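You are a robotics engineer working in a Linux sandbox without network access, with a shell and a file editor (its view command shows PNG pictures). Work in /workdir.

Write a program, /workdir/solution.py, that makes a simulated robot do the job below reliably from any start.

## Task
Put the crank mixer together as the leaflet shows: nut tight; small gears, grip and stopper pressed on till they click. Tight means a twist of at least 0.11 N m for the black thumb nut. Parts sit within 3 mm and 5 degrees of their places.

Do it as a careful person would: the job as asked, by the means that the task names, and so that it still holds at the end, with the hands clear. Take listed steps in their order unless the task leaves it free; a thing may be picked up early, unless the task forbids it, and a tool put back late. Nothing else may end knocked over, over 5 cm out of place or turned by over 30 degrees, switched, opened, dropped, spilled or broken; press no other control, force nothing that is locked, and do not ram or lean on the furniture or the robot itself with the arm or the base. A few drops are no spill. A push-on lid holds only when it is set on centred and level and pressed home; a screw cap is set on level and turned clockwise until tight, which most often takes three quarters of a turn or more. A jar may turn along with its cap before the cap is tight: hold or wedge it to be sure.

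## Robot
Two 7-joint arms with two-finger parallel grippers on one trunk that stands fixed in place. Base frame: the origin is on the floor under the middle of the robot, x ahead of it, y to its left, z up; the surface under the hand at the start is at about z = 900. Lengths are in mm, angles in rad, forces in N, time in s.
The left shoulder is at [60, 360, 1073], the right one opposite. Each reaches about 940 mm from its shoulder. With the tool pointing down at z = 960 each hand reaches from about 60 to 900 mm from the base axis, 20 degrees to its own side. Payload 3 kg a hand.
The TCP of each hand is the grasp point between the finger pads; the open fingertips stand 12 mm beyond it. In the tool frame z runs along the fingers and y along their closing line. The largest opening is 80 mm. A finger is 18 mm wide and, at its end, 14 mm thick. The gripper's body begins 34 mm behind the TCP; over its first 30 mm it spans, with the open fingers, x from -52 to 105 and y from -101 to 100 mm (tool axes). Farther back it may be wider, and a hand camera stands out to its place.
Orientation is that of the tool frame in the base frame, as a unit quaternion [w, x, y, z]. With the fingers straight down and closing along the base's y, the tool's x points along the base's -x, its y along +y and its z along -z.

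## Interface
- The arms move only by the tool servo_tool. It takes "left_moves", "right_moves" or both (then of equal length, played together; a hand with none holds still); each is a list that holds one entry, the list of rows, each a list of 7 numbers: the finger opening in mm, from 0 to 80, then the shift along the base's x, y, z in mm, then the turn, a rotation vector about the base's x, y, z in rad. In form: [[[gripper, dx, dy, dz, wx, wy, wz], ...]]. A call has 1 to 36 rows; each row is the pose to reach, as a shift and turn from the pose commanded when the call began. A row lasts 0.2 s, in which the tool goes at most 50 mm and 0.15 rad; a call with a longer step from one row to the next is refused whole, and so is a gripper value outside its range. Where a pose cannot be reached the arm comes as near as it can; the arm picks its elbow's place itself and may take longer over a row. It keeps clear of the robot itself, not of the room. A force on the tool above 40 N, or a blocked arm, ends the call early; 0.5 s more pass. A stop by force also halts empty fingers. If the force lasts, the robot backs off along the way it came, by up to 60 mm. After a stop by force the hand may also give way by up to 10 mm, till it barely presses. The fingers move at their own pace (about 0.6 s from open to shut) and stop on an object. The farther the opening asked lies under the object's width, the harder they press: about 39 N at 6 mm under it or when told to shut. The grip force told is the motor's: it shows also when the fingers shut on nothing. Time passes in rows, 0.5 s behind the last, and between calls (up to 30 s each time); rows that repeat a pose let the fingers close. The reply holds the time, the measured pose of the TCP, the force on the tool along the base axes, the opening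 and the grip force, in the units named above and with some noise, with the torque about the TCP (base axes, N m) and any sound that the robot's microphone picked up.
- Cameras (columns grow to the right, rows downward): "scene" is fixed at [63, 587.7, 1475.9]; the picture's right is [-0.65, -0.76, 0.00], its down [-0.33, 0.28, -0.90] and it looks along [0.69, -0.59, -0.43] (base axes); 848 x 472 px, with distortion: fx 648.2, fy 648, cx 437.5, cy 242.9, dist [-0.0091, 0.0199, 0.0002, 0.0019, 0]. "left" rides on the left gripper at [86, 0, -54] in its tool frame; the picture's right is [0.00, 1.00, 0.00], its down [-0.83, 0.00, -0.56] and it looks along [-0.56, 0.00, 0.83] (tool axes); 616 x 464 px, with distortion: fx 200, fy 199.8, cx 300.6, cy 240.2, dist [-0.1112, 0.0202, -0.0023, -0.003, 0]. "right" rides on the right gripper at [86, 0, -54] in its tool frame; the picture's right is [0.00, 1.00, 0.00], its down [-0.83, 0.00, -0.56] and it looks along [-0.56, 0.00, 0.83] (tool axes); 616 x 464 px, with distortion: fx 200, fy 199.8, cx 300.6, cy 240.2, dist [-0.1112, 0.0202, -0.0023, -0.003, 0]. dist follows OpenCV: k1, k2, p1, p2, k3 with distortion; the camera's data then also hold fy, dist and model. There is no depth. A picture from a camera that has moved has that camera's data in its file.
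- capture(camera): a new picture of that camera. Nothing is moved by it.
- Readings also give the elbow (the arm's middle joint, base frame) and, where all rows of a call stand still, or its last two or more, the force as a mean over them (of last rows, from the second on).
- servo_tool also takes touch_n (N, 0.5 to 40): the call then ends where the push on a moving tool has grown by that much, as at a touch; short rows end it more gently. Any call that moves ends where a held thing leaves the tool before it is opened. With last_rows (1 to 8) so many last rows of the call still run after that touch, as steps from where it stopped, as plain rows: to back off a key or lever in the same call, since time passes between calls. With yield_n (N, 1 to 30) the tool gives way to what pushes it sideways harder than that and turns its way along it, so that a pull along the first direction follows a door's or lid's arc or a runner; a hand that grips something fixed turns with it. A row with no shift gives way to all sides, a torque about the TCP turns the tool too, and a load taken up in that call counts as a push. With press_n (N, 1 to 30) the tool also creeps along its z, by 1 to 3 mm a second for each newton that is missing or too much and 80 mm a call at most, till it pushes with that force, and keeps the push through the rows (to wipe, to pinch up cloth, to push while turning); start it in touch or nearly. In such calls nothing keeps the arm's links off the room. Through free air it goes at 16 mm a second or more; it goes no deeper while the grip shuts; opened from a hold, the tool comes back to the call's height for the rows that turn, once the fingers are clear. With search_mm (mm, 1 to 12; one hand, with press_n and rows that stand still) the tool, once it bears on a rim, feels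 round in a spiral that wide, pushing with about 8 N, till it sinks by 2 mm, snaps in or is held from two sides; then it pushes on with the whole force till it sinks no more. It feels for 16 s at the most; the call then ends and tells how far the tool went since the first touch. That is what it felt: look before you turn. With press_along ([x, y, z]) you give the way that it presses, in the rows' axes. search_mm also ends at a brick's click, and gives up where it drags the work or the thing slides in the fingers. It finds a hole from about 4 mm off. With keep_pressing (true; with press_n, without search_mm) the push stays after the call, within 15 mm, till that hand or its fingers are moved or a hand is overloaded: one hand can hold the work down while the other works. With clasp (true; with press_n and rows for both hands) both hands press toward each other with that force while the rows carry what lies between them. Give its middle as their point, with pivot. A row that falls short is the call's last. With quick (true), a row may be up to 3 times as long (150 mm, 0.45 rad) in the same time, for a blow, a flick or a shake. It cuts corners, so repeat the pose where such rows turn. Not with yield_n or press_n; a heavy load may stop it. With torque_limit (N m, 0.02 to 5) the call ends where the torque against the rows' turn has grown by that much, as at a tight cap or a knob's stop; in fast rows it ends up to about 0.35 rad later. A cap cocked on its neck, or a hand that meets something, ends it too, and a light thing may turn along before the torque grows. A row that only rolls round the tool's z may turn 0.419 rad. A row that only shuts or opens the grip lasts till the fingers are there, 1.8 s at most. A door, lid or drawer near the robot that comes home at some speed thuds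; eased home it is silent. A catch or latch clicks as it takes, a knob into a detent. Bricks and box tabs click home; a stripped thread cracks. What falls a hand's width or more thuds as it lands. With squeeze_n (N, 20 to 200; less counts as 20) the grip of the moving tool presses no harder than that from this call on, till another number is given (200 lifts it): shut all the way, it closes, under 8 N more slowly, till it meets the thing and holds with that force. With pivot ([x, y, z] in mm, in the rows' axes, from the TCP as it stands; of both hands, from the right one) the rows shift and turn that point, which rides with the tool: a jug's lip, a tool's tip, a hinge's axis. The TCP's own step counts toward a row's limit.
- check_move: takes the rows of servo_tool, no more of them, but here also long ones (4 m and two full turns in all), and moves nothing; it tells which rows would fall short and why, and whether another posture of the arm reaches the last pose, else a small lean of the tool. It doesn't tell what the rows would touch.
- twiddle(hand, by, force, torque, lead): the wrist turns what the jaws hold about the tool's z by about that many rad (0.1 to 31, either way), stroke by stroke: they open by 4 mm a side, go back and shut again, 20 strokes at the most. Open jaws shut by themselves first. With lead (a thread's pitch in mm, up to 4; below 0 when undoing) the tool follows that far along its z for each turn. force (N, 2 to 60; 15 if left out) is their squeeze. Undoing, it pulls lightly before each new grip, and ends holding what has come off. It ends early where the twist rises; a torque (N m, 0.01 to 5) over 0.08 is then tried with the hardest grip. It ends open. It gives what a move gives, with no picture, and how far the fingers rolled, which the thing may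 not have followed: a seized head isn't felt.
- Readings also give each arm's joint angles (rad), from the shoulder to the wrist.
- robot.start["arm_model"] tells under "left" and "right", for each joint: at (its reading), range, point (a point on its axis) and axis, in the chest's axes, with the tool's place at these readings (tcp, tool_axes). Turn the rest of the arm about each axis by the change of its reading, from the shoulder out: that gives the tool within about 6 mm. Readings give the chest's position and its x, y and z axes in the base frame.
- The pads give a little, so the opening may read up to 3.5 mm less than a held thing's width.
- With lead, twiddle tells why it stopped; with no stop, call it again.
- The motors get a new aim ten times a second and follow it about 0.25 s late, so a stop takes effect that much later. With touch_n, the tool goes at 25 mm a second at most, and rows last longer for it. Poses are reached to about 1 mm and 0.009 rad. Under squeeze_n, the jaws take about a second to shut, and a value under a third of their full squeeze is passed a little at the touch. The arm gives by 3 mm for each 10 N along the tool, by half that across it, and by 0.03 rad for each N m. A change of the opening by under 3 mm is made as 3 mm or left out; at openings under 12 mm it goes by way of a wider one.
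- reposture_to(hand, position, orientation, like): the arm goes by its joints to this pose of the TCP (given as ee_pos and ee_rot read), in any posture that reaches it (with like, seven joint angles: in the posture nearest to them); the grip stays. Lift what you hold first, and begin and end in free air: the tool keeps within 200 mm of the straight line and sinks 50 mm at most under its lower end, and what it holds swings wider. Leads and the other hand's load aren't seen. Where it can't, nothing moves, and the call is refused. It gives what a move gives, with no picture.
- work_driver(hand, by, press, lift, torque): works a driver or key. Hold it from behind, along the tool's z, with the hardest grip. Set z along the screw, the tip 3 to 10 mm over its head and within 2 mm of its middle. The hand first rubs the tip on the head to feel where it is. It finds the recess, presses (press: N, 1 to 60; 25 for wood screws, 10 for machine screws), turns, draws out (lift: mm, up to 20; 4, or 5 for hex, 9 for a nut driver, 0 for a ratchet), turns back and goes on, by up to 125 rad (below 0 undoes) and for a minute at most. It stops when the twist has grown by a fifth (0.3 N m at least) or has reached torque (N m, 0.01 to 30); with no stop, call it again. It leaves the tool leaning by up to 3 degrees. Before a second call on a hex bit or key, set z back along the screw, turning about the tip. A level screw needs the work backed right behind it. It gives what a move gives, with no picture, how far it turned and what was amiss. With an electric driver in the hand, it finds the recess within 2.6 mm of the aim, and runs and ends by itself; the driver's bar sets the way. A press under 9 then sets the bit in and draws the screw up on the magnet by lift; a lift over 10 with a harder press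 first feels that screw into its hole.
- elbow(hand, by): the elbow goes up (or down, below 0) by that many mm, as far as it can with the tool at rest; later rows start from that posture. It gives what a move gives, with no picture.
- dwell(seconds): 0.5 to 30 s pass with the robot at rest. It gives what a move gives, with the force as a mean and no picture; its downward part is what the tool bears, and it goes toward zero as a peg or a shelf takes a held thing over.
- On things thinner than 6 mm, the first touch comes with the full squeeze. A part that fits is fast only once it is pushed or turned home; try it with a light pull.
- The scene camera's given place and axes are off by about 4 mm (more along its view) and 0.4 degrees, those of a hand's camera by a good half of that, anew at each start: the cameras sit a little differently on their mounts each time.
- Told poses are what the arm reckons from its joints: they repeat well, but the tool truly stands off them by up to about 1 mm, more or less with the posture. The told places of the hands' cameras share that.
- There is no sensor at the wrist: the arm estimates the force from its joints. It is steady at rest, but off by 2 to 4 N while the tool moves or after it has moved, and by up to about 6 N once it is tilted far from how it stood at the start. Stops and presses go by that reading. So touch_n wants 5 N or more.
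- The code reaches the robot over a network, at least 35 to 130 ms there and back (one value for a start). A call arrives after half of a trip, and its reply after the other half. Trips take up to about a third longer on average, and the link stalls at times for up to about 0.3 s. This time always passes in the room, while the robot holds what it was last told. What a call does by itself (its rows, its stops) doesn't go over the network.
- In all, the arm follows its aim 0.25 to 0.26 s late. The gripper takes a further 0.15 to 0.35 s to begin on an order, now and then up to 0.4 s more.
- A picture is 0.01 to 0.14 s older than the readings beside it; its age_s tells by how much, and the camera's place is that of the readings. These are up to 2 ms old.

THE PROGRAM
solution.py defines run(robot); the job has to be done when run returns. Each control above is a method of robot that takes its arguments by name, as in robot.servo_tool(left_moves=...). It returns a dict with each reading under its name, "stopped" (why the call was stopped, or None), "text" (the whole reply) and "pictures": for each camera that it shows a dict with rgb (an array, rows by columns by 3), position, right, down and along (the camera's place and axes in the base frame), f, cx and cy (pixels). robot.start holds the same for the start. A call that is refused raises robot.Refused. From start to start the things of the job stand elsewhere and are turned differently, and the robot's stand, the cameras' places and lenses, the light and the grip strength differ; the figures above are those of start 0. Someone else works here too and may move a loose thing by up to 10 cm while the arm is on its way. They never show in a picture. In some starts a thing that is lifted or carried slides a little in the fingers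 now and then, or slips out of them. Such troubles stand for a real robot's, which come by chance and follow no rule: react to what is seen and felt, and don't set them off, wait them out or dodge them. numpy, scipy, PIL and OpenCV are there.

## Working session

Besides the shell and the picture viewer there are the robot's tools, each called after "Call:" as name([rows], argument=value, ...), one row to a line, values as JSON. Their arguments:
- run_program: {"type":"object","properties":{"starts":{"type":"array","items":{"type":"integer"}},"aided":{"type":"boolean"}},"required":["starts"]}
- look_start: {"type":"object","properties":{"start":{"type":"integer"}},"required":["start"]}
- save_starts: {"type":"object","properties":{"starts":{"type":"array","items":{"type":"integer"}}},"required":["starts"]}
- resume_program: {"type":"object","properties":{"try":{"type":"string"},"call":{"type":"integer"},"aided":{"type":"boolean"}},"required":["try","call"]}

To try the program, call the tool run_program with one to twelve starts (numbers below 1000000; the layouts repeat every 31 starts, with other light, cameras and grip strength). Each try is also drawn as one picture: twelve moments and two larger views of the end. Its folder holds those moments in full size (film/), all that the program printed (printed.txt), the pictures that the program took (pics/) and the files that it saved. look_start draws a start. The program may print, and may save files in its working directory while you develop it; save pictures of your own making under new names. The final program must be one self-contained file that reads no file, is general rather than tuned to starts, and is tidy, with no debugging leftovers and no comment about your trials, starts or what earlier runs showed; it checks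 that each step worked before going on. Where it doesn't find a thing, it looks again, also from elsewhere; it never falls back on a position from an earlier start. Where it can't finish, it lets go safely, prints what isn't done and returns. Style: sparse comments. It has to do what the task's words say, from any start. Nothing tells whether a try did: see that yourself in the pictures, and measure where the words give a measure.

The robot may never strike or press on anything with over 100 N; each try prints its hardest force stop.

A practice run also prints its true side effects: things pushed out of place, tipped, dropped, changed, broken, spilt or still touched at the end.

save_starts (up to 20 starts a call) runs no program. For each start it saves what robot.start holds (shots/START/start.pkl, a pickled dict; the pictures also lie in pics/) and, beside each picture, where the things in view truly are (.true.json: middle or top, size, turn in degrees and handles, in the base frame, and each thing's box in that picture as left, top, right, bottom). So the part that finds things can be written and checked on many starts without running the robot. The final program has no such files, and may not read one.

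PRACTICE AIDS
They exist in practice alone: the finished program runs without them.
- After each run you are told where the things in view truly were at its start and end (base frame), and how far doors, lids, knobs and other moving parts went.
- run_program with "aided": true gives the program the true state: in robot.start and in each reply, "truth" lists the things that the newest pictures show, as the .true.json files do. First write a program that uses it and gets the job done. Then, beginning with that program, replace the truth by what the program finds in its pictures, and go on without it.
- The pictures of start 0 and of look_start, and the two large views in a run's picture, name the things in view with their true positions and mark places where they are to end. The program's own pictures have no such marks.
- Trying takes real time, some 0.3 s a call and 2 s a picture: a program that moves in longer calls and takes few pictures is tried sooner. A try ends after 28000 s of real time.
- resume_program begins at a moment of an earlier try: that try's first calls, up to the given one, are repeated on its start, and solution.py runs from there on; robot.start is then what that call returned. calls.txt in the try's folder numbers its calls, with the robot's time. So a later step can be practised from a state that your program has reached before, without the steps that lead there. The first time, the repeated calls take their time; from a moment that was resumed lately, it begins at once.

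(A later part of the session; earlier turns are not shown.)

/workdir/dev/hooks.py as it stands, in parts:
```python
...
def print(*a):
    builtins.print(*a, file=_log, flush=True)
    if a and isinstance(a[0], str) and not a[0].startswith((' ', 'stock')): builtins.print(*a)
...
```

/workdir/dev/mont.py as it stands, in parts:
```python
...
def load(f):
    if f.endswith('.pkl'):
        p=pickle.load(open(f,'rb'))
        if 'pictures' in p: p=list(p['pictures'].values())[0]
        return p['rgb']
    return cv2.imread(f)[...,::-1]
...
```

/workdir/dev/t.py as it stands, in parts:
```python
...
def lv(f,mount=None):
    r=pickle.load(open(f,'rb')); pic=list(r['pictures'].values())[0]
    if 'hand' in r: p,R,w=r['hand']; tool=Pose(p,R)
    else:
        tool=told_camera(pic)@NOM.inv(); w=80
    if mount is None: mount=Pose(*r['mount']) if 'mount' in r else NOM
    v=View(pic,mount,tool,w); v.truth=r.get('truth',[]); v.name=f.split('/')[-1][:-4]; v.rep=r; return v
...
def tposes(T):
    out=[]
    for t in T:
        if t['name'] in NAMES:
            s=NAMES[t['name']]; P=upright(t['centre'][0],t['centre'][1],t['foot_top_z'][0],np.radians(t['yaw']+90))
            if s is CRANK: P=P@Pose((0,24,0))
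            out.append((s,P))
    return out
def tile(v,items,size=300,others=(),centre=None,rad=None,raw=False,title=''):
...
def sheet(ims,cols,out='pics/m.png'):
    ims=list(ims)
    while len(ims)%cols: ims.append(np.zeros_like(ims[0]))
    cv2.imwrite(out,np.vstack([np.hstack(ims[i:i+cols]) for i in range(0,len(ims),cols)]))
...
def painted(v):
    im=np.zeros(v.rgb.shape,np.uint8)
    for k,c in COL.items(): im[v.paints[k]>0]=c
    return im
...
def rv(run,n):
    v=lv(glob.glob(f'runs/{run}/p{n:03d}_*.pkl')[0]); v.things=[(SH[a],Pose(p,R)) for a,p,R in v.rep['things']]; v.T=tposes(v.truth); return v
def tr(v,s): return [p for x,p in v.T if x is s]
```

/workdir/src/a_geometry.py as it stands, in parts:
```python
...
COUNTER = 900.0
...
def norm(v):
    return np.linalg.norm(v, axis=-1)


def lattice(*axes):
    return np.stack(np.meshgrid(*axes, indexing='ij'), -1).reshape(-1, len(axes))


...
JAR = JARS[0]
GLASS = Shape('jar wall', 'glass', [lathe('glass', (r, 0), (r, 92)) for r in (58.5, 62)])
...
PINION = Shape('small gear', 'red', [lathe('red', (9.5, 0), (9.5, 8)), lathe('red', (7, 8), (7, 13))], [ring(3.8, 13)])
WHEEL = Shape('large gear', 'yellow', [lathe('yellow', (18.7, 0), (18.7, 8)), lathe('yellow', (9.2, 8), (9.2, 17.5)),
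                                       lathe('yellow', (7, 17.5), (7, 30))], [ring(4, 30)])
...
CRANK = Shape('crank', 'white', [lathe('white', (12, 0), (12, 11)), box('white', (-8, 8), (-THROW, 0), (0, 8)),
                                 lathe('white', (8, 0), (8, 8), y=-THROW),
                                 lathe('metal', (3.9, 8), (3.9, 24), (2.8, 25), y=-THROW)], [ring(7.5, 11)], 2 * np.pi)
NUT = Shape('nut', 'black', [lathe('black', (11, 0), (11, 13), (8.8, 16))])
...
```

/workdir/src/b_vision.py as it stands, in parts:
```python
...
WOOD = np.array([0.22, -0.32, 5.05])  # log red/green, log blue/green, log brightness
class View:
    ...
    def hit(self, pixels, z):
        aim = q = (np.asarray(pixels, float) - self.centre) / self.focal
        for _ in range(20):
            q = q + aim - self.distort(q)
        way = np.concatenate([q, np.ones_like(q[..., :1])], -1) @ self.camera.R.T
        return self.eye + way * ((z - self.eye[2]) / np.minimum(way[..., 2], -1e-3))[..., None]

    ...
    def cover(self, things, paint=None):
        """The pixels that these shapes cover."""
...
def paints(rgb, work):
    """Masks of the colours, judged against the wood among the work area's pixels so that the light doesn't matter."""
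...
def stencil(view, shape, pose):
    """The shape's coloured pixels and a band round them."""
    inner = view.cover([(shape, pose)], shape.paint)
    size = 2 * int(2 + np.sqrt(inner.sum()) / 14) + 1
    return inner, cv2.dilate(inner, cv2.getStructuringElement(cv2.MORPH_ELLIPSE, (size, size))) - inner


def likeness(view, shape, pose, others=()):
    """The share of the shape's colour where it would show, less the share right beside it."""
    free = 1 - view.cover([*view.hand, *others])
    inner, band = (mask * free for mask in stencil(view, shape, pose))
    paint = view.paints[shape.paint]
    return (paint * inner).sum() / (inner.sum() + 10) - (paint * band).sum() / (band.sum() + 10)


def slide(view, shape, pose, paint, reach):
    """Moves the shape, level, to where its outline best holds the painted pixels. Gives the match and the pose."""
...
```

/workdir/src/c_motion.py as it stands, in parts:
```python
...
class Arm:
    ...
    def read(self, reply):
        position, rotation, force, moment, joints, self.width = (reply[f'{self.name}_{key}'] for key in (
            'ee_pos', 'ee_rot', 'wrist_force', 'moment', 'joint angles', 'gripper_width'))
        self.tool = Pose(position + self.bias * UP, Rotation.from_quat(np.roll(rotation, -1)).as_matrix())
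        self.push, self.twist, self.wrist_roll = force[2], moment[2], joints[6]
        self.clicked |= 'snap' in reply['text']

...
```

Call:
run_program(starts=[2,4,6], aided=true)

```text
start 2: the program ran to its end; ended at 282 s after 164 calls; force stops 0; side effects: none; picture: runs/016_start2/film.png
truly, at the start (base frame, mm): mixer jar middle [660.0, 40.0, 1010.0], turned -90.0 degrees; wire beater middle [785.0, 165.0, 1013.0], turned -90.0 degrees; wire beater middle [700.0, 165.0, 1013.0], turned -90.0 degrees; geared lid middle [730.0, 315.0, 991.0], turned -90.0 degrees; large yellow gear middle [590.0, 200.0, 979.0], turned -90.0 degrees; gear cover middle [755.0, -120.0, 973.0], turned -90.0 degrees; white crank middle [615.0, -119.0, 976.0], turned -90.0 degrees; small red gear middle [590.0, 355.0, 970.0], turned -90.0 degrees; small red gear middle [590.0, 290.0, 970.0], turned -90.0 degrees; black thumb nut middle [615.0, -230.0, 972.0], turned -90.0 degrees; red crank grip middle [755.0, -230.0, 980.0], turned -90.0 degrees; teal stopper middle [685.0, -295.0, 974.0], turned -90.0 degrees; pastry board middle [685.0, 40.0, 942.0], turned -90.0 degrees; kitchen scale tare button middle [664.0, 465.0, 919.0], slid to -0.0 (shut 0.0, open 2.0)
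truly, at the end (base frame, mm): mixer jar middle [660.0, 40.0, 1010.0], turned -90.0 degrees; wire beater middle [660.0, 67.0, 1022.0], turned -180.0 degrees; wire beater middle [660.0, 13.0, 1022.0], turned -90.0 degrees; geared lid middle [660.0, 40.0, 1076.0], turned -90.0 degrees; large yellow gear middle [590.0, 200.0, 979.0], turned -90.0 degrees; gear cover middle [755.0, -120.0, 973.0], turned -90.0 degrees; white crank middle [615.0, -119.0, 976.0], turned -90.0 degrees; small red gear middle [660.0, 67.0, 1068.0], turned -90.0 degrees; small red gear middle [660.0, 13.0, 1068.0], turned -90.0 degrees; black thumb nut middle [615.0, -230.0, 972.0], turned -90.0 degrees; red crank grip middle [755.0, -230.0, 980.0], turned -90.0 degrees; teal stopper middle [685.0, -295.0, 974.0], turned -90.0 degrees; kitchen scale tare button middle [664.0, 465.0, 919.0], slid to -0.0 (shut 0.0, open 2.0); pastry board middle [685.0, 40.0, 942.0], turned -90.0 degrees; kitchen scale middle [750.0, 520.0, 909.0], turned -90.0 degrees
truly, parts that move: kitchen scale tare button slides from 0 (shut) to 2 (open) mm: -0 at the start, -0 to -0 on the way, -0 at the end; dial turns from 0 (shut) to 355 (open) degrees: 0 at the start, 0 to 0 on the way, 0 at the end
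small gear: it is not where it was
small gear: it slipped out of the fingers
small gear: it is not where it was
large gear: it is not where it was
Stopped: dev: too many troubles. Not fitted: large gear, cover, crank, nut, grip, stopper

start 4: the program ran to its end; ended at 357 s after 187 calls; force stops 0; side effects: none; picture: runs/016_start4/film.png
truly, at the start (base frame, mm): mixer jar middle [660.0, 40.0, 1010.0], turned -90.0 degrees; wire beater middle [785.0, 165.0, 1013.0], turned -90.0 degrees; wire beater middle [700.0, 165.0, 1013.0], turned -90.0 degrees; geared lid middle [730.0, 315.0, 991.0], turned -90.0 degrees; large yellow gear middle [590.0, 200.0, 979.0], turned -90.0 degrees; gear cover middle [755.0, -120.0, 973.0], turned -90.0 degrees; white crank middle [615.0, -119.0, 976.0], turned -90.0 degrees; small red gear middle [590.0, 355.0, 970.0], turned -90.0 degrees; small red gear middle [590.0, 290.0, 970.0], turned -90.0 degrees; black thumb nut middle [615.0, -230.0, 972.0], turned -90.0 degrees; red crank grip middle [755.0, -230.0, 980.0], turned -90.0 degrees; teal stopper middle [685.0, -295.0, 974.0], turned -90.0 degrees; pastry board middle [685.0, 40.0, 942.0], turned -90.0 degrees; kitchen scale tare button middle [664.0, 465.0, 919.0], slid to -0.0 (shut 0.0, open 2.0)
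truly, at the end (base frame, mm): mixer jar middle [658.0, 40.0, 1010.0], turned -90.0 degrees; wire beater middle [659.0, 67.0, 1022.0], turned 179.0 degrees; wire beater middle [658.0, 13.0, 1022.0], turned -91.0 degrees; geared lid middle [658.0, 40.0, 1076.0], turned -90.0 degrees; large yellow gear middle [590.0, 200.0, 979.0], turned -90.0 degrees; gear cover middle [755.0, -120.0, 973.0], turned -90.0 degrees; white crank middle [615.0, -119.0, 976.0], turned -90.0 degrees; small red gear middle [659.0, 67.0, 1068.0], turned -89.0 degrees; small red gear middle [658.0, 13.0, 1068.0], turned -91.0 degrees; black thumb nut middle [615.0, -230.0, 972.0], turned -90.0 degrees; red crank grip middle [755.0, -230.0, 980.0], turned -90.0 degrees; teal stopper middle [685.0, -295.0, 974.0], turned -90.0 degrees; kitchen scale tare button middle [664.0, 465.0, 919.0], slid to -0.0 (shut 0.0, open 2.0); pastry board middle [685.0, 40.0, 942.0], turned -90.0 degrees; kitchen scale middle [750.0, 520.0, 909.0], turned -90.0 degrees
truly, parts that move: kitchen scale tare button slides from 0 (shut) to 2 (open) mm: -0 at the start, -0 to -0 on the way, -0 at the end; dial turns from 0 (shut) to 355 (open) degrees: 0 at the start, 0 to 0 on the way, 0 at the end
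small gear: it is not where it was
small gear: it is not where it was
small gear: it does not go onto its seat
large gear: it is not where it was
Stopped: dev: too many troubles. Not fitted: large gear, cover, crank, nut, grip, stopper

start 6: the program crashed; ended at 314 s after 200 calls; force stops 1, the hardest at 40 N; side effects: none; picture: runs/016_start6/film.png
truly, at the start (base frame, mm): mixer jar middle [660.0, 40.0, 1010.0], turned -90.0 degrees; wire beater middle [785.0, 165.0, 1013.0], turned -90.0 degrees; wire beater middle [700.0, 165.0, 1013.0], turned -90.0 degrees; geared lid middle [730.0, 315.0, 991.0], turned -90.0 degrees; large yellow gear middle [590.0, 200.0, 979.0], turned -90.0 degrees; gear cover middle [755.0, -120.0, 973.0], turned -90.0 degrees; white crank middle [615.0, -119.0, 976.0], turned -90.0 degrees; small red gear middle [590.0, 355.0, 970.0], turned -90.0 degrees; small red gear middle [590.0, 290.0, 970.0], turned -90.0 degrees; black thumb nut middle [615.0, -230.0, 972.0], turned -90.0 degrees; red crank grip middle [755.0, -230.0, 980.0], turned -90.0 degrees; teal stopper middle [685.0, -295.0, 974.0], turned -90.0 degrees; pastry board middle [685.0, 40.0, 942.0], turned -90.0 degrees
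truly, at the end (base frame, mm): mixer jar middle [652.0, 49.0, 1010.0], turned -99.0 degrees; wire beater middle [656.0, 76.0, 1023.0], turned 173.0 degrees; geared lid middle [652.0, 48.0, 1076.0], turned -98.0 degrees; large yellow gear middle [653.0, 48.0, 1076.0], turned -93.0 degrees; gear cover middle [652.0, 49.0, 1070.0], turned -99.0 degrees; white crank middle [651.0, 24.0, 1091.0], turned -94.0 degrees; small red gear middle [656.0, 76.0, 1068.0], turned -96.0 degrees; small red gear middle [648.0, 22.0, 1068.0], turned -97.0 degrees; black thumb nut middle [652.0, 48.0, 1106.0], turned 91.0 degrees; red crank grip middle [755.0, -230.0, 980.0], turned -90.0 degrees; teal stopper middle [685.0, -295.0, 974.0], turned -90.0 degrees; pastry board middle [685.0, 40.0, 942.0], turned -90.0 degrees; lid middle [960.0, 50.0, 944.0], turned -82.0 degrees; kitchen scale tare button middle [664.0, 465.0, 919.0], slid to -0.0 (shut 0.0, open 2.0); cream cheese tub middle [960.0, 50.0, 923.0], turned -82.0 degrees; dial middle [890.0, 350.0, 948.0], turned to 0.0 degrees (shut 0.0, open 355.0)
truly, parts that move: kitchen scale tare button slides from 0 (shut) to 2 (open) mm: -0 at the start, -0 to -0 on the way, -0 at the end; dial turns from 0 (shut) to 355 (open) degrees: 0 at the start, 0 to 0 on the way, 0 at the end
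lid: it slipped out of the fingers
Stopped: -7.2226510042986245 is not a number from -6.98132 to 6.98132. Not fitted: nut, grip, stopper
Traceback (most recent call last):
  File "solution.py", line 1379, in run
    job.withdraw()
    ~~~~~~~~~~~~^^
  File "solution.py", line 1366, in withdraw
    self.park(self.active)
    ~~~~~~~~~^^^^^^^^^^^^^
  File "solution.py", line 1018, in park
    self.travel(arm, np.array([480, 330 * arm.side, COUNTER + 300, -0.3 * arm.side, 0]))
    ~~~~~~~~~~~^^^^^^^^^^^^^^^^^^^^^^^^^^^^^^^^^^^^^^^^^^^^^^^^^^^^^^^^^^^^^^^^^^^^^^^^^
  File "solution.py", line 1028, in travel
    arm.go(up, over, goal) if descend else arm.go(up, over)
    ~~~~~~^^^^^^^^^^^^^^^^
  File "solution.py", line 669, in go
    stopped = self.send([np.r_[t.p - self.aim.p, rotvec(t.R @ self.aim.R.T)] for t in path[i:i + 22]], **options)
  File "solution.py", line 638, in send
    reply = self.robot.servo_tool(**{f'{self.name}_moves': moves}, **options)
Refused: row 1 steps farther than a row can; nothing moved
```

```bash
cd /workdir; sed -n '/plan lid/,$p' runs/016_start2/log.txt | cut -c1-170 | head -70
```

```text
 t96 left plan lid [ 729.16  315.33 1004.2    -3.14    0.  ]
   #16 check jar L0.78 q0.43 err [0.9 0.5 0.2] yaw -0.5
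   #16 part lid L0.97 q0.65 err [-0.3  0.1  0.2] yaw 0.0
   #17 part lid L0.96 q0.67 err [-0.1 -0.5  0.2] yaw 0.3
   #19 hold q0.61 steady q0.56 [-0.  0.  0.] pitch 0.0 loose q0.56 [-0.   0.   0.2] pitch 0.1  err [0.1 0.2 0.7] yaw 0.4
   #19 check jar L0.53 q0.56 err [-0.5 -0.2  0.2] yaw -0.5
   aim off [ 0.4 -0.3] stance [ 659.67   40.24 1117.32   -3.15    0.  ]
 t117 left lower dz -0.4 F3.8 w7.2
   #20 track lid L0.97 q0.65 err [ 0.  -0.7  0.2] yaw 0.5
   #20 fitted lid L0.97 q0.64 err [ 0.  -0.7  0.2] yaw 0.5
 t119 left plan small gear [589.82 290.72 982.2   -2.36   0.  ]
   #21 check jar L0.74 q0.50 err [-1.4  0.5  0.2] yaw -0.5
   #21 part small gear L0.55 q0.55 err [-0.9 -0.   0.2]
small gear: it is not where it was
stock top 964.2 bias -0.6 missing [] cpu 8: jar err [-0.2 -0.   0.2] yaw -0.9; beater err [-0.6 -0.   0.2] yaw -0.9; beater err [ 0.2 -0.   0.2] yaw -0.9; lid err [-0.2 -
 t140 left plan small gear [589.93 290.15 982.2   -0.79   0.  ]
   #27 part small gear L0.79 q0.50 err [-0.4  0.1  0.2]
   #28 part small gear L0.80 q0.49 err [-0.7  0.2  0.2]
   t162.4 ! heard: thud stopped in row 7 (left hand): the held thing left the tool; the commanded pose is now the measured one
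small gear: it slipped out of the fingers
stock top 964.2 bias -0.6 missing [] cpu 9: jar err [-0.2  0.2  0.2] yaw -0.7; beater err [-0.5  0.2  0.2] yaw -0.7; beater err [0.2 0.2 0.2] yaw -0.7; lid err [-0.2  0.2
 t176 left plan small gear [589.96 290.89 982.2   -0.79   0.  ]
   #34 part small gear L0.78 q0.51 err [-0.3 -0.2  0.2]
   #35 part small gear L0.80 q0.49 err [-0.1 -0.2  0.2]
   #37 hold q0.37 steady q0.34 [0.6 0.2 0. ] pitch 0.0 loose q0.38 [ 4.2  0.2 -1.9] pitch 5.7  err [-1.3  0.8  0.2]
   #37 track lid L0.99 q0.63 err [-0.5  0.2  0.2] yaw 0.3
   #38 hold q0.37 steady q0.31 [0.1 0.  0. ] pitch 0.0 loose q0.35 [-2.4  0.1  2.3] pitch 5.6  err [-0.8  0.4 -0.3]
   #38 track lid L0.93 q0.57 err [-0.7  0.3  0.2] yaw 0.5
   aim off [0.2 0. ] stance [ 659.81   13.42 1095.92   -0.79   -0.  ]
 t206 left lower dz 0.6 F-0.2 w15.4
 t214 left top dz 0.7 F1.9 w0.0
   t215.3 ! heard: snap
 t215 left press 20 dz -0.5 F19.2 w0.0 CLICK
   #39 track lid L0.94 q0.61 err [-0.3  0.4  0.2] yaw 0.3
   #39 fitted small gear L0.00 q0.45 err [-1.9  0.1  0.2]
 t216 left plan small gear [589.97 355.21 982.2   -1.57   0.  ] CLICK
   #40 check jar L0.76 q0.44 err [-0.3 -1.   0.2] yaw -0.7
   #40 part small gear L0.63 q0.53 err [-0.7 -0.3  0.2]
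small gear: it is not where it was
stock top 964.2 bias -0.6 missing [] cpu 8: jar err [ 0.2 -0.2  0.2] yaw -0.6; beater err [-0.1 -0.2  0.2] yaw -0.6; beater err [ 0.5 -0.2  0.2] yaw -0.6; lid err [ 0.2 -
 t236 left plan small gear [589.84 355.53 982.2   -0.79   0.  ] CLICK
   #46 part small gear L0.79 q0.49 err [-0.6  0.1  0.2]
   #47 part small gear L0.81 q0.49 err [-0.9  0.3  0.2]
   #49 hold q0.34 steady q0.33 [-0.1  0.   0. ] pitch 0.0 loose q0.36 [-2.7  0.1  2.3] pitch 5.1  err [-0.6 -0.2  0.2]
   #49 track lid L0.95 q0.60 err [0.4 0.2 0.2] yaw -0.0
   #50 hold q0.34 steady q0.36 [-0.1  0.1  0. ] pitch 0.0 loose q0.38 [-2.3  0.   2.1] pitch 4.8  err [-0.6  0.4 -0.2]
   #50 track lid L0.82 q0.59 err [ 0.1 -0.1  0.2] yaw 0.0
   aim off [ 0.5 -0.2] stance [ 660.34   67.02 1096.37   -0.78   -0.  ]
 t263 left lower dz -0.5 F0.4 w15.4
 t271 left top dz 0.8 F2.0 w0.0
   t272.9 ! heard: snap
 t273 left press 20 dz -0.5 F18.9 w0.0 CLICK
   #51 track lid L0.66 q0.64 err [ 0.6 -0.1  0.2] yaw -2.9
   #51 fitted small gear L0.00 q0.47 err [-1.7  0.1  0.2]
 t274 left plan large gear [589.94 200.61 994.7   -1.57   0.  ] CLICK
   #52 check jar L0.69 q0.51 err [-0.8 -0.1  0.2] yaw -2.9
   #52 part large gear L0.78 q0.41 err [-1.5  0.4  0.2]
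large gear: it is not where it was
Stopped: dev: too many troubles. Not fitted: large gear, cover, crank, nut, grip, stopper
```

```bash
cd /workdir && sed -n '/plan lid/,$p' runs/016_start6/log.txt | cut -c1-170 | head -120
```

```text
 t99 left plan lid [ 729.08  314.35 1004.4    -3.14    0.  ]
   #16 check jar L0.64 q0.41 err [0.3 0.3 0.4] yaw -0.3
   #16 part lid L0.96 q0.61 err [-0.7  0.8  0.4] yaw -0.3
   #17 part lid L0.97 q0.63 err [-0.8  0.4  0.4] yaw 0.0
   t114.5 ! stopped in row 10 (left hand): the held thing left the tool; the commanded pose is now the measured one
lid: it slipped out of the fingers
stock top 964.4 bias -0.1 missing [] cpu 12: jar err [-0.6 -0.1  0.4] yaw -0.2; beater err [-0.7 -0.1  0.4] yaw -0.2; beater err [-0.5 -0.1  0.4] yaw 0.8; lid err [ 2.4 -
 t132 left plan lid [ 707.43  218.14 1004.4     0.      0.  ]
   #23 check jar L0.84 q0.38 err [-0.6  0.6  0.4] yaw -0.2
   #23 part lid L0.71 q0.37 err [ 0.7 -4.6  3.4] yaw -2.0 tilt 11
   #24 part lid L0.67 q0.31 err [ 1.3 -4.1  3.4] yaw -1.5 tilt 11
   #26 hold q0.15 steady q0.13 [ 0.1  0.1 -0. ] pitch 0.0 loose q0.32 [ 5.6  0.1 -4.8] pitch 8.8  err [ 0.8 -0.4 -8.7] yaw 1.5 tilt 2
   #26 check jar L0.49 q0.49 err [-0.6 -0.2  0.4] yaw -0.2
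   aim off [-0.7 -0.4] stance [ 658.6    39.4  1120.2    -0.01    0.  ]
 t167 left lower dz -2.9 F0.5 w7.1
   #27 track lid L0.96 q0.60 err [-0.2  0.2  0.4] yaw 0.9
   #27 fitted lid L0.96 q0.60 err [-0.2  0.2  0.4] yaw 0.8
 t169 left plan small gear [589.46 289.54 982.4   -0.79   0.  ]
   #28 part small gear L0.73 q0.48 err [-0.7 -0.2  0.4]
   #29 part small gear L0.83 q0.44 err [-0.9  0.1  0.4]
   #31 hold q0.34 steady q0.32 [0.4 0.1 0. ] pitch 0.0 loose q0.35 [ 4.   0.1 -1.8] pitch 5.0  err [-1.1  0.1 -0.1]
   #31 track lid L0.98 q0.62 err [-0.3  0.4  0.4] yaw 0.5
   #32 hold q0.34 steady q0.30 [0. 0. 0.] pitch 0.0 loose q0.33 [-5.   0.1  3.1] pitch -3.1  err [-0.4 -0.2  0.7]
   #32 track lid L0.94 q0.53 err [0.1 0.3 0.4] yaw 0.4
   aim off [ 0.  -0.2] stance [ 658.64   13.03 1095.93   -0.79    0.  ]
 t186 left lower dz -0.1 F1.3 w15.4
 t193 left top dz 1.1 F0.9 w0.0
   t194.9 ! heard: snap
 t195 left press 20 dz -0.3 F19.6 w0.0 CLICK
   #33 track lid L0.92 q0.61 err [-0.2  0.1  0.4] yaw -0.3
   #33 fitted small gear L0.00 q0.44 err [-1.5 -0.1  0.4]
 t196 left plan small gear [589.58 354.76 982.4   -1.57   0.  ] CLICK
   #34 check jar L0.78 q0.43 err [-3.   0.8  0.4] yaw -1.3
   #34 part small gear L0.67 q0.49 err [-1.   0.3  0.4]
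   #35 part small gear L0.61 q0.43 err [-0.7  0.1  0.4]
   #37 hold q0.31 steady q0.27 [-0.3 -0.1  0. ] pitch 0.0 loose q0.31 [-3.3 -0.   3. ] pitch 3.2  err [-0.4  0.3 -0.2]
   #37 track lid L0.87 q0.58 err [0.2 0.1 0.4] yaw -1.3
   #38 hold q0.31 steady q0.29 [-0.2  0.   0. ] pitch 0.0 loose q0.33 [-3.8 -0.   2.7] pitch 1.0  err [0.1 0.1 0.5]
   #38 track lid L0.85 q0.54 err [0.1 0.  0.4] yaw -0.9
   aim off [ 0.2 -0.3] stance [ 660.94   67.27 1096.85   -1.57    0.  ]
 t213 left lower dz -0.0 F1.0 w15.5
 t219 left top dz 0.9 F0.8 w0.0
   t220.7 ! heard: snap
 t221 left press 20 dz -0.6 F19.7 w0.0 CLICK
   #39 track lid L0.81 q0.61 err [-0.2 -0.   0.4] yaw -0.9
   #39 fitted small gear L0.00 q0.44 err [-1.8 -0.   0.4]
 t222 left plan large gear [588.94 199.75 994.9   -1.57   0.  ] CLICK
   #40 check jar L0.79 q0.48 err [-0.2  0.4  0.4] yaw -1.9
   #40 part large gear L0.81 q0.34 err [-1.2 -0.1  0.4]
   #41 part large gear L0.62 q0.30 err [-1.1  0.   0.4]
   #43 hold q0.28 steady q0.28 [-0.3 -0.   0. ] pitch -0.0 loose q0.27 [-0.2 -0.  -0.6] pitch -1.8  err [-0.2 -0.2  0.6]
   #43 track lid L0.94 q0.63 err [-0.1  0.1  0.4] yaw -0.3
   aim off [0.  0.2] stance [ 659.13   39.9  1140.3    -1.57   -0.  ]
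 t239 left lower dz 0.1 F4.3 w13.0
   #44 track lid L0.88 q0.60 err [0.3 0.2 0.4] yaw -0.4
   #44 fitted large gear L0.00 q0.16 err [-1.9 -0.3  0.4]
 t240 right plan cover [ 754.49 -120.17  979.4     1.57    0.  ]
   #45 check jar L0.73 q0.53 err [-0.3 -0.6  0.4] yaw -1.4
   #45 part cover L0.96 q0.76 err [0.7 0.  0.4] yaw -0.2
   #46 part cover L0.96 q0.74 err [ 0.8 -0.2  0.4] yaw -0.2
   #48 hold q0.64 steady q0.57 [0.  0.4 0. ] pitch 0.0 loose q0.65 [-1.4  0.   1.3] pitch -0.4  err [0.  0.5 0.5] yaw -0.8
   #48 track lid L0.98 q0.74 err [0.  0.3 0.4] yaw -0.2
   aim off [-0.1  0.1] stance [ 659.11   40.75 1123.83    1.56    0.  ]
 t263 right lower dz 0.2 F4.8 w57.3
   #49 track lid L0.93 q0.69 err [ 0.6 -0.2  0.4] yaw 1.2
   #49 fitted cover L0.89 q0.64 err [ 1.  -0.3  0.4] yaw -0.4
 t266 right plan crank [615.   -94.87 978.4    1.57   0.  ]
   #50 check jar L0.69 q0.54 err [-0.1  0.1  0.4] yaw 0.2
   #50 part crank L0.88 q0.69 err [1.1 0.2 0.4] yaw -0.1
   #51 part crank L0.88 q0.69 err [1.7 0.4 0.4] yaw -0.2
   #53 hold q0.55 steady q0.32 [ 0.2 -0.  -0. ] pitch -0.0 loose q0.32 [-1.3 -0.   0.8] pitch -3.5  err [1.  0.9 4.9] yaw -3.7 tilt 4
   #53 track lid L0.93 q0.73 err [ 0.1 -0.1  0.4] yaw 1.5
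   aim off [ 0.9 -0.3] stance [ 659.23   40.19 1123.64    1.57    0.  ]
 t284 right lower dz 1.0 F3.6 w23.0
   #54 track lid L0.94 q0.69 err [ 0.2 -0.5  0.4] yaw 1.3
   #54 crank crank L0.00 q0.52 err [1.5 0.4 0.4] yaw -0.5
   #54 fitted crank L0.00 q0.52 err [1.5 0.4 0.4] yaw -0.5
 t287 right plan nut [ 614.54 -229.68  980.4     1.57    0.  ]
   #55 check jar L0.71 q0.49 err [ 0.3 -1.6  0.4] yaw 0.3
   #55 part nut L0.76 q0.68 err [ 0.7 -0.2  0.4]
   #56 part nut L0.82 q0.71 err [ 0.4 -0.1  0.4]
   #58 hold q0.61 steady q0.53 [0.3 0.1 0. ] pitch 0.0 loose q0.54 [-1.4  0.   1.2] pitch -0.2  err [0.1 0.1 0.8]
   #58 track lid L0.93 q0.69 err [ 0.6 -0.   0.4] yaw 1.6
   aim off [-0.5  0.3] stance [ 658.99   40.97 1124.97    1.57    0.  ]
 t303 right lower dz 0.1 F5.7 w21.0
   t305.8 ! right hand out of reach, approached as far as the arm can: row 9 (row 9: joint 7 at its end (1 is at the shoulder); short by 0.0 mm and 0.175 rad) stopped in 
 t306 right stroke 32.3 dz -4.3 F-1.5 w21.1
   t308.9 ! right hand out of reach, approached as far as the arm can: row 2 (row 2: joint 7 at its end (1 is at the shoulder); short by 0.0 mm and 0.401 rad)
   t309.6 ! right hand out of reach, approached as far as the arm can: row 1 (row 1: joint 7 at its end (1 is at the shoulder); short by 1.0 mm and 0.122 rad)
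Stopped: -7.2226510042986245 is not a number from -6.98132 to 6.98132. Not fitted: nut, grip, stopper
   t313.1 ! right hand out of reach, approached as far as the arm can: row 1 (row 1: joint 7 at its end (1 is at the shoulder); short by 9.0 mm and 0.017 rad)
   t313.8 ! right hand out of reach, approached as far as the arm can: row 1 (row 1: joint 7 at its end (1 is at the shoulder); short by 6.0 mm and 0.0 rad)
```

```bash
cd /workdir && sed -n '/plan small/,$p' runs/016_start4/log.txt | cut -c1-150 | grep -v "track lid\|check jar" | head -60; cat > /tmp/a.py <<'E'
exec(open('dev/t.py').read())
r=pickle.load(open('shots/0/start.pkl','rb'))
for h in ('left','right'): print(r['arm_model'][h]['range'], r['arm_model'][h]['axis'][6])
ims=[]
for run,n,S in (('016_start2',22,PINION),('016_start2',41,PINION),('016_start2',53,WHEEL),('016_start6',52,CRANK),('016_start6',53,CRANK),('016_start2',38,PINION)):
    v=rv(run,n); T=min(tr(v,S),key=lambda p:norm(p.p-v.tool.p))
    print(n,likeness(v,S,T),slide(v,S,T,v.paints[S.paint]*(1-v.cover(v.hand)),0.1)[0])
    ims.append(tile(v,[(S,T)],300,rad=70)); v.rgb=painted(v)[...,::-1].astype(np.float32); ims.append(tile(v,[(S,T)],300,rad=70,raw=True))
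sheet(ims,4)
E
python3 /tmp/a.py
```

```text
 t123 left plan small gear [589.95 289.39 983.2   -2.36   0.  ]
   #21 part small gear L0.60 q0.55 err [-0.9  0.8  1.2]
small gear: it is not where it was
stock top 965.2 bias 1.6 missing [] cpu 10: jar err [-0.7  0.7  1.2] yaw 0.0; beater err [-0.6  0.7  1.2] yaw 1.0; beater err [-0.7  0.7  1.2] yaw 0.0
 t144 left plan small gear [589.56 289.72 983.2   -0.79   0.  ]
   #27 part small gear L0.79 q0.50 err [0.  0.4 1.2]
   #28 part small gear L0.80 q0.51 err [-0.1  0.6  1.2]
   #30 hold q0.36 steady q0.30 [-0.1  0.2  0. ] pitch 0.0 loose q0.34 [-2.8  0.2  2.9] pitch 5.4  err [-0.5  0.4  1.5]
   #31 hold q0.36 steady q0.27 [-0.  -0.1  0. ] pitch 0.0 loose q0.31 [-3.5  0.   3.2] pitch 4.8  err [-0.1  0.2  0.7]
   aim off [-0.   0.4] stance [ 660.17   13.91 1097.17   -0.79    0.  ]
 t176 left lower dz -0.2 F0.4 w15.7
 t184 left top dz 0.7 F1.3 w0.0
   t185.5 ! heard: snap
 t186 left press 20 dz -0.4 F20.4 w0.0 CLICK
   #32 fitted small gear L0.00 q0.46 err [-1.7  0.8  1.2]
 t186 left plan small gear [589.7  354.67 983.2   -1.57   0.  ] CLICK
   #33 part small gear L0.61 q0.51 err [-0.8  0.8  1.2]
small gear: it is not where it was
stock top 965.2 bias 1.6 missing [] cpu 11: jar err [-0.8 -0.6  1.2] yaw 72.0; beater err [-26.5 -19.3   1.2] yaw -18.0; beater err [24.9 18.   1.2] y
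 t206 left plan small gear [589.89 354.51 983.2   -0.26   0.  ] CLICK
   #39 part small gear L0.80 q0.48 err [0.4 0.4 1.2]
   #40 part small gear L0.81 q0.48 err [-0.4  0.3  1.2]
   #42 hold q0.34 steady q0.27 [-0.1  0.2  0. ] pitch 0.0 loose q0.30 [-4.5  0.2  3.1] pitch 0.1  err [-0.8  0.6  1.2]
   #43 hold q0.34 steady q0.29 [-0.3  0.1  0. ] pitch -0.0 loose q0.31 [-4.   0.1  2.8] pitch -0.1  err [-0.   0.3  0.9]
   aim off [-0.3  0.1] stance [ 686.26   31.45 1097.37   -0.26    0.  ]
 t239 left lower dz 5.0 F-0.1 w15.7
 t240 left lower dz 5.0 F7.8 w15.7
   t256.5 ! the left tool went since the first touch: [-3.2, 1.0, -0.4]
 t257 left lower dz 4.3 F6.5 w15.7
   #44 hold q0.34 steady q0.31 [-0.7  0.1  0. ] pitch -0.0 loose q0.33 [-3.   0.1  2.2] pitch 5.4  err [-0.   0.2  1.5] tilt 3
   #45 hold q0.34 steady q0.29 [-0.7  0.  -0. ] pitch -0.0 loose q0.29 [-1.3  0.   0.7] pitch 4.1  err [0.2 0.6 1.4] tilt 4
   aim off [-0.5 -0.1] stance [ 683.61   32.98 1097.13   -0.25   -0.  ]
 t264 left lower dz 4.4 F1.2 w15.7
 t265 left lower dz 4.3 F5.5 w15.7
   t281.8 ! the left tool went since the first touch: [0.5, 2.9, -0.1]
 t283 left lower dz 4.1 F7.6 w15.7
small gear: it does not go onto its seat
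   #46 hold q0.34 steady q0.30 [-0.8  0.   0. ] pitch 0.0 loose q0.31 [-3.2  0.   2.3] pitch 5.6  err [0.3 0.1 0.7] tilt 3
 t293 left lower dz -0.2 F1.3 w15.7
stock top 965.2 bias 1.6 missing [] cpu 10: jar err [-1.9  0.1  1.2] yaw 0.3; beater err [-1.8 -0.9  1.2] yaw 1.3; beater err [-2.1 -0.9  1.2] yaw 1.3
 t307 left plan small gear [583.32 360.03 983.2   -0.79   0.  ]
   #51 part small gear L0.77 q0.48 err [-0.6  1.3  1.2]
   #52 part small gear L0.78 q0.50 err [-0.4  1.1  1.2]
   #54 hold q0.33 steady q0.29 [0.2 0.  0. ] pitch 0.0 loose q0.32 [-4.5  0.1  3.5] pitch 1.0  err [-0.7  1.   1. ]
   #55 hold q0.33 steady q0.29 [0.1 0.1 0. ] pitch 0.0 loose q0.31 [-3.8  0.1  3.2] pitch 4.9  err [-0.1  0.4  1.4]
   aim off [ 0.3 -0.3] stance [ 657.87   67.07 1097.57   -0.79   -0.  ]
 t338 left lower dz 0.1 F0.0 w15.7
 t346 left top dz 0.8 F1.9 w0.0
   t347.8 ! heard: snap
 t348 left press 20 dz -0.4 F19.6 w0.0 CLICK
   #56 fitted small gear L0.00 q0.43 err [-2.   0.1  1.2]
 t349 left plan large gear [590.02 199.27 995.7   -1.57   0.  ] CLICK
   #57 part large gear L0.78 q0.40 err [-0.1  0.5  1.2]
large gear: it is not where it was
Stopped: dev: too many troubles. Not fitted: large gear, cover, crank, nut, grip, stopper
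[[-2.86234, 2.86234], [-1.72788, 1.72788], [-2.86234, 2.86234], [0.10472, 3.03687], [-2.86234, 2.86234], [-0.57596, 3.12414], [-3.64774, 2.07694]] [-0.0005, 0.0006, 1.0]
[[-2.86234, 2.86234], [-1.72788, 1.72788], [-2.86234, 2.86234], [0.10472, 3.03687], [-2.86234, 2.86234], [-0.57596, 3.12414], [-3.64774, 2.07694]] [0.0004, 0.0001, -1.0]
22 0.4686046511627907 0.474117636680603
41 0.45081967213114754 0.45616114139556885
53 0.46480067854113655 0.4667802155017853
52 0.8104113198111684 0.8275526762008667
53 0.5978041761747668 0.8048072457313538
38 0.6749311294765841 0.6054365634918213
```

View /workdir/pics/m.png

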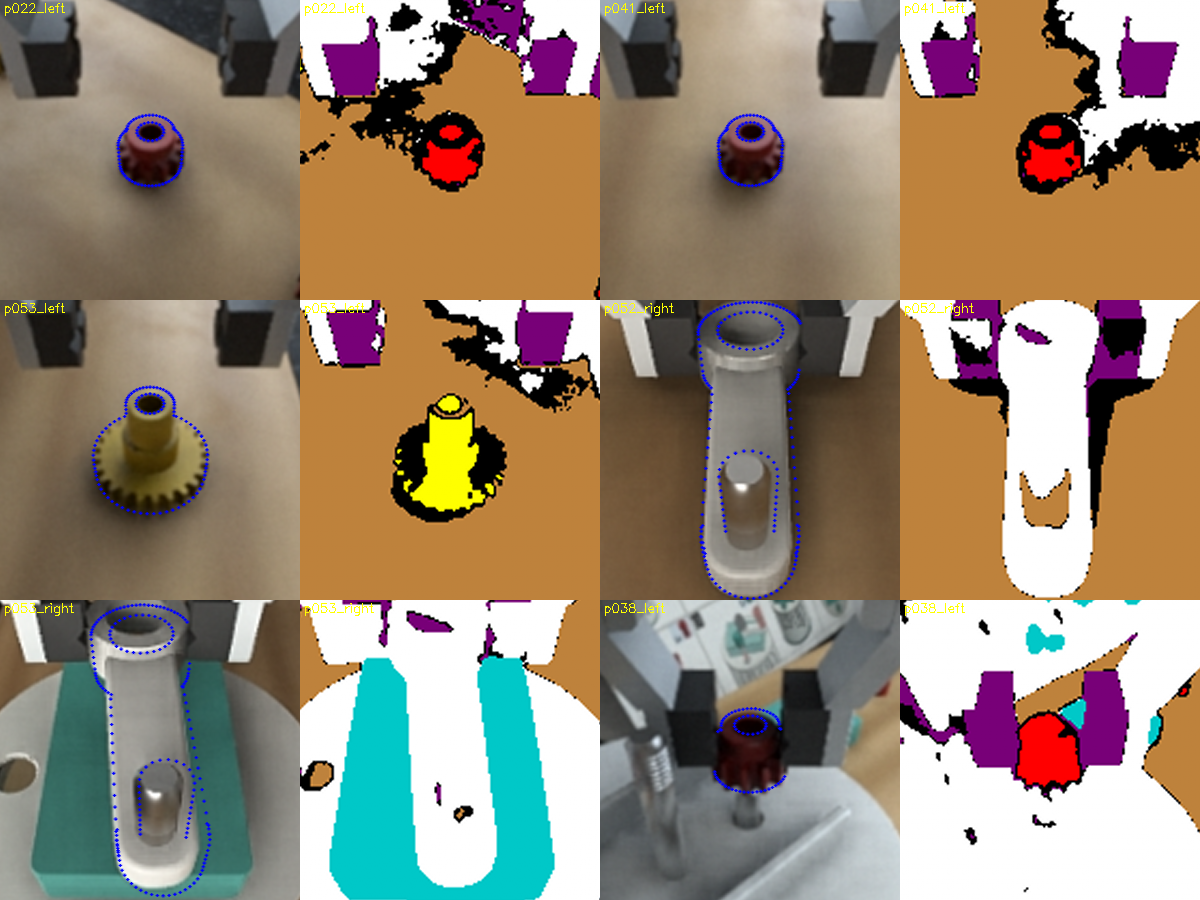

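```bash
cd /workdir && cat > /tmp/a.py <<'E'
exec(open('dev/t.py').read())
def tones(v):
    rgb=cv2.GaussianBlur(v.rgb,(0,0),0.7); log=np.log(rgb+10)
    t=np.dstack([log[...,0]-log[...,1],log[...,2]-log[...,1],log.max(2)])
    grid = lattice(np.arange(0, 616, 5), np.arange(0, 5 * 464 // 6, 5))
    grid = grid[(abs(v.hit(grid, COUNTER + 50)[:, :2] - (700, 0)) < (200, 430)).all(1)]
    wood=t[grid[:,1],grid[:,0]]; wood=np.vstack([WOOD, wood[(abs(wood - WOOD) < (0.15, 0.16, 0.7)).all(1)]])
    return t-np.median(wood,0)
rows=[]
for f in sorted(glob.glob('runs/01[456]*/p*.pkl')):
    v=lv(f); T=tposes(v.truth); t=tones(v)
    for s,p in T:
        if s.paint in ('metal',) or s is JAR or norm(p.p-v.eye)>260 or p.p[2]>966: continue
        oth=[(a,b) for a,b in T if b is not p]; oth+=[(GLASS,b) for a,b in T if a is JAR]
        free=1-v.cover([*v.hand,*oth]); inner,band=stencil(v,s,p)
        if (inner*free).sum()<0.8*inner.sum() or inner.sum()<60: continue
        band=cv2.dilate(inner,np.ones((25,25)))-cv2.dilate(inner,np.ones((5,5)))
        ys,xs=np.nonzero(band*free); g=v.hit(np.c_[xs,ys],964); jar=[b for a,b in T if a is JAR]
        ok=(abs(g[:,:2]-(jar[0].p[:2]+(25,0) if jar else (700,0)))<(135,370)).all(1)
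        rows.append((f,s.name,s.paint,t[inner*free>0],t[ys[ok],xs[ok]]))
pickle.dump(rows,open('/tmp/tones.pkl','wb')); print(len(rows))
E
time python3 /tmp/a.py; cat > /tmp/b.py <<'E'
import pickle,numpy as np
np.set_printoptions(precision=2,suppress=True,linewidth=200)
rows=pickle.load(open('/tmp/tones.pkl','rb'))
def ev(paint,name,fn):
    I=[fn(*r[3].T).mean() for r in rows if r[2]==paint]; O=[fn(*r[4].T).mean() for r in rows if len(r[4])>20]
    print(paint,name,len(I),'in',np.percentile(I,[0,2,10,50]),'out',np.percentile(O,[50,90,98,100]))
for th in (.35,.25,.2,.15): ev('red',th,lambda a,b,l:a>th)
for th in (.1,.15,.2): ev('red',f'a+b/2>{th}',lambda a,b,l:a+b*.5>th)
for th in (.35,.25,.2,.15): ev('yellow',th,lambda a,b,l:(b<-th)&(a<.2))
for th in (.12,.16,.2,.25): ev('yellow',f'a+b<{th}',lambda a,b,l:(b+a<-th)&(b<-.05))
for th in (.3,.25): ev('teal',th,lambda a,b,l:a<-th)
ev('white','now',lambda a,b,light:(abs(a + 0.17) < 0.14) & (b > 0.15) & (light > -0.6))
for th in (.2,.25): ev('white',th,lambda a,b,light:(abs(a + 0.17) < 0.14) & (b > th) & (light > -0.6))
ev('black','now',lambda a,b,light:(abs(a + 0.12) < 0.2) & (b > 0.05) & (light < -0.7))
ev('black','.5',lambda a,b,light:(abs(a + 0.12) < 0.2) & (b > 0.05) & (light < -0.5))
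E
python3 /tmp/b.py
```

```text
417
red 0.35 194 in [0.39 0.47 0.64 0.84] out [0.   0.   0.01 0.07]
red 0.25 194 in [0.54 0.62 0.74 0.9 ] out [0.   0.   0.01 0.08]
red 0.2 194 in [0.58 0.72 0.79 0.92] out [0.   0.   0.01 0.12]
red 0.15 194 in [0.6  0.79 0.84 0.94] out [0.   0.   0.02 0.15]
red a+b/2>0.1 194 in [0.74 0.89 0.93 0.97] out [0.   0.   0.03 0.19]
red a+b/2>0.15 194 in [0.67 0.84 0.89 0.95] out [0.   0.   0.02 0.15]
red a+b/2>0.2 194 in [0.64 0.77 0.83 0.92] out [0.   0.   0.01 0.11]
yellow 0.35 96 in [0.17 0.4  0.45 0.76] out [0.   0.   0.   0.05]
yellow 0.25 96 in [0.22 0.44 0.53 0.85] out [0.   0.   0.   0.05]
yellow 0.2 96 in [0.24 0.47 0.56 0.89] out [0.   0.   0.   0.05]
yellow 0.15 96 in [0.25 0.5  0.59 0.92] out [0.   0.   0.01 0.06]
yellow a+b<0.12 96 in [0.25 0.53 0.68 0.94] out [0.   0.   0.01 0.13]
yellow a+b<0.16 96 in [0.21 0.49 0.62 0.91] out [0.   0.   0.01 0.09]
yellow a+b<0.2 96 in [0.17 0.47 0.58 0.89] out [0.   0.   0.01 0.06]
yellow a+b<0.25 96 in [0.12 0.42 0.53 0.86] out [0.   0.   0.   0.06]
teal 0.3 7 in [0.94 0.94 0.94 0.95] out [0.   0.   0.   0.13]
teal 0.25 7 in [0.95 0.95 0.95 0.96] out [0.   0.   0.   0.13]
white now 114 in [0.61 0.72 0.83 0.96] out [0.   0.13 0.57 0.8 ]
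white 0.2 114 in [0.45 0.62 0.75 0.94] out [0.   0.01 0.21 0.61]
white 0.25 114 in [0.   0.03 0.46 0.84] out [0.   0.   0.11 0.33]
black now 6 in [0.78 0.78 0.78 0.84] out [0.   0.   0.02 0.05]
black .5 6 in [0.84 0.84 0.86 0.91] out [0.   0.02 0.06 0.13]
real	0m32.340s
user	0m31.754s
sys	0m0.489s
```

```bash
cd /workdir && cat > /tmp/b.py <<'E'
import pickle,numpy as np
np.set_printoptions(precision=2,suppress=True,linewidth=200)
rows=pickle.load(open('/tmp/tones.pkl','rb'))
def ev(paint,name,fn):
    I=[fn(*r[3].T).mean() for r in rows if r[2]==paint]; O=[fn(*r[4].T).mean() for r in rows if len(r[4])>20]
    X=[fn(*r[3].T).mean() for r in rows if r[2]!=paint]
    print(paint,name,len(I),'in',np.percentile(I,[0,2,10,50]),'out',np.percentile(O,[50,90,98,100]),'others',np.percentile(X,[50,90,98,100]))
for k in (1.5,2):
  for th in (.1,.15,.2): ev('yellow',(k,th),lambda a,b,l:(b+k*a<-th)&(a>-.28)&(b<.12))
for th in (.15,.2,.3): ev('red',th,lambda a,b,l:(b+1.5*a>th)&(a>0.05))
for r in sorted([r for r in rows if r[2]=='yellow'],key=lambda r:(r[3][:,1]<-.2).mean())[:5]: print(r[0],np.percentile(r[3],[10,50,90],axis=0).T.ravel(),np.percentile(r[4],[10,50,90],axis=0).T.ravel())
for r in sorted([r for r in rows if len(r[4])>20],key=lambda r:-(r[4][:,1]>.15).mean())[:8]: print(r[0],r[1],np.percentile(r[3],[10,50,90],axis=0).T.ravel(),np.percentile(r[4],[10,50,90],axis=0).T.ravel())
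E
python3 /tmp/b.py
```

```text
yellow (1.5, 0.1) 96 in [0.21 0.51 0.72 0.95] out [0.   0.   0.03 0.14] others [0.   0.   0.01 0.04]
yellow (1.5, 0.15) 96 in [0.17 0.45 0.63 0.93] out [0.   0.   0.01 0.13] others [0.   0.   0.01 0.03]
yellow (1.5, 0.2) 96 in [0.11 0.4  0.53 0.88] out [0.   0.   0.01 0.07] others [0.   0.   0.01 0.03]
yellow (2, 0.1) 96 in [0.14 0.44 0.8  0.95] out [0.   0.   0.04 0.2 ] others [0.   0.   0.02 0.05]
yellow (2, 0.15) 96 in [0.1  0.38 0.66 0.92] out [0.   0.   0.02 0.13] others [0.   0.   0.01 0.04]
yellow (2, 0.2) 96 in [0.05 0.33 0.51 0.88] out [0.   0.   0.01 0.09] others [0.   0.   0.01 0.03]
red 0.15 194 in [0.68 0.89 0.93 0.97] out [0.   0.   0.03 0.19] others [0.   0.   0.   0.02]
red 0.2 194 in [0.67 0.86 0.91 0.96] out [0.   0.   0.02 0.16] others [0.   0.   0.   0.01]
red 0.3 194 in [0.66 0.79 0.85 0.93] out [0.   0.   0.01 0.11] others [0. 0. 0. 0.]
runs/016_start6/p036_left.pkl [-0.14 -0.08  0.11 -0.55  0.15  0.24 -0.94 -0.33 -0.02] [-0.16 -0.12 -0.06  0.09  0.22  0.25 -0.35 -0.22  0.65]
runs/015_start8/p031_left.pkl [-0.08  0.06  0.16 -0.4  -0.07  0.16 -1.67 -1.15 -0.5 ] [-0.09 -0.07  0.03  0.01  0.16  0.19 -0.67 -0.26  0.02]
runs/015_start8/p050_left.pkl [-0.09  0.04  0.17 -0.99 -0.23  0.09 -0.87 -0.23  0.31] [-0.11 -0.08 -0.04  0.11  0.16  0.2   0.05  0.26  0.37]
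runs/015_start8/p059_left.pkl [-0.1   0.04  0.18 -1.   -0.23  0.09 -0.86 -0.22  0.32] [-0.11 -0.09 -0.05  0.12  0.17  0.21  0.09  0.29  0.38]
runs/015_start2/p057_left.pkl [-0.1   0.03  0.16 -0.93 -0.25  0.09 -0.88 -0.21  0.34] [-0.11 -0.08 -0.04  0.08  0.17  0.19  0.05  0.26  0.37]
runs/015_start8/p066_left.pkl large gear [-0.13  0.09  0.18 -1.02 -0.55  0.15 -0.86 -0.25  0.43] [-0.15 -0.1  -0.05  0.12  0.21  0.25  0.06  0.32  0.47]
runs/016_start6/p036_left.pkl large gear [-0.14 -0.08  0.11 -0.55  0.15  0.24 -0.94 -0.33 -0.02] [-0.16 -0.12 -0.06  0.09  0.22  0.25 -0.35 -0.22  0.65]
runs/015_start8/p059_left.pkl large gear [-0.1   0.04  0.18 -1.   -0.23  0.09 -0.86 -0.22  0.32] [-0.11 -0.09 -0.05  0.12  0.17  0.21  0.09  0.29  0.38]
runs/015_start2/p057_left.pkl large gear [-0.1   0.03  0.16 -0.93 -0.25  0.09 -0.88 -0.21  0.34] [-0.11 -0.08 -0.04  0.08  0.17  0.19  0.05  0.26  0.37]
runs/015_start8/p037_left.pkl large gear [-0.08  0.06  0.18 -1.25 -0.47  0.01 -1.02 -0.35  0.18] [-0.08 -0.07  0.03  0.01  0.16  0.18 -0.31  0.1   0.19]
runs/015_start8/p036_left.pkl large gear [-0.08  0.06  0.18 -1.26 -0.5  -0.   -1.03 -0.36  0.18] [-0.08 -0.07  0.03  0.01  0.17  0.18 -0.31  0.09  0.19]
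runs/015_start8/p050_left.pkl large gear [-0.09  0.04  0.17 -0.99 -0.23  0.09 -0.87 -0.23  0.31] [-0.11 -0.08 -0.04  0.11  0.16  0.2   0.05  0.26  0.37]
runs/015_start8/p073_left.pkl large gear [-0.08  0.06  0.18 -1.28 -0.5   0.02 -1.01 -0.34  0.2 ] [-0.08 -0.07  0.04  0.01  0.17  0.19 -0.34  0.09  0.2 ]
```

```bash
cd /workdir && cat > /tmp/a.py <<'E'
exec(open('dev/t.py').read())
ims=[]
for run,n,S in (('016_start2',39,PINION),('016_start6',39,PINION),('016_start2',36,PINION),('016_start2',35,PINION),('016_start6',44,WHEEL),('016_start6',42,WHEEL),('016_start6',41,WHEEL),('016_start6',58,NUT)):
    v=rv(run,n); T=min(tr(v,S),key=lambda p:norm(p.p-v.tool.p)); v.rgb=255*(v.rgb/255)**.7
    ims.append(tile(v,[(S,T)],320))
sheet(ims,4)
E
python3 /tmp/a.py
```

```text
(no output)
```

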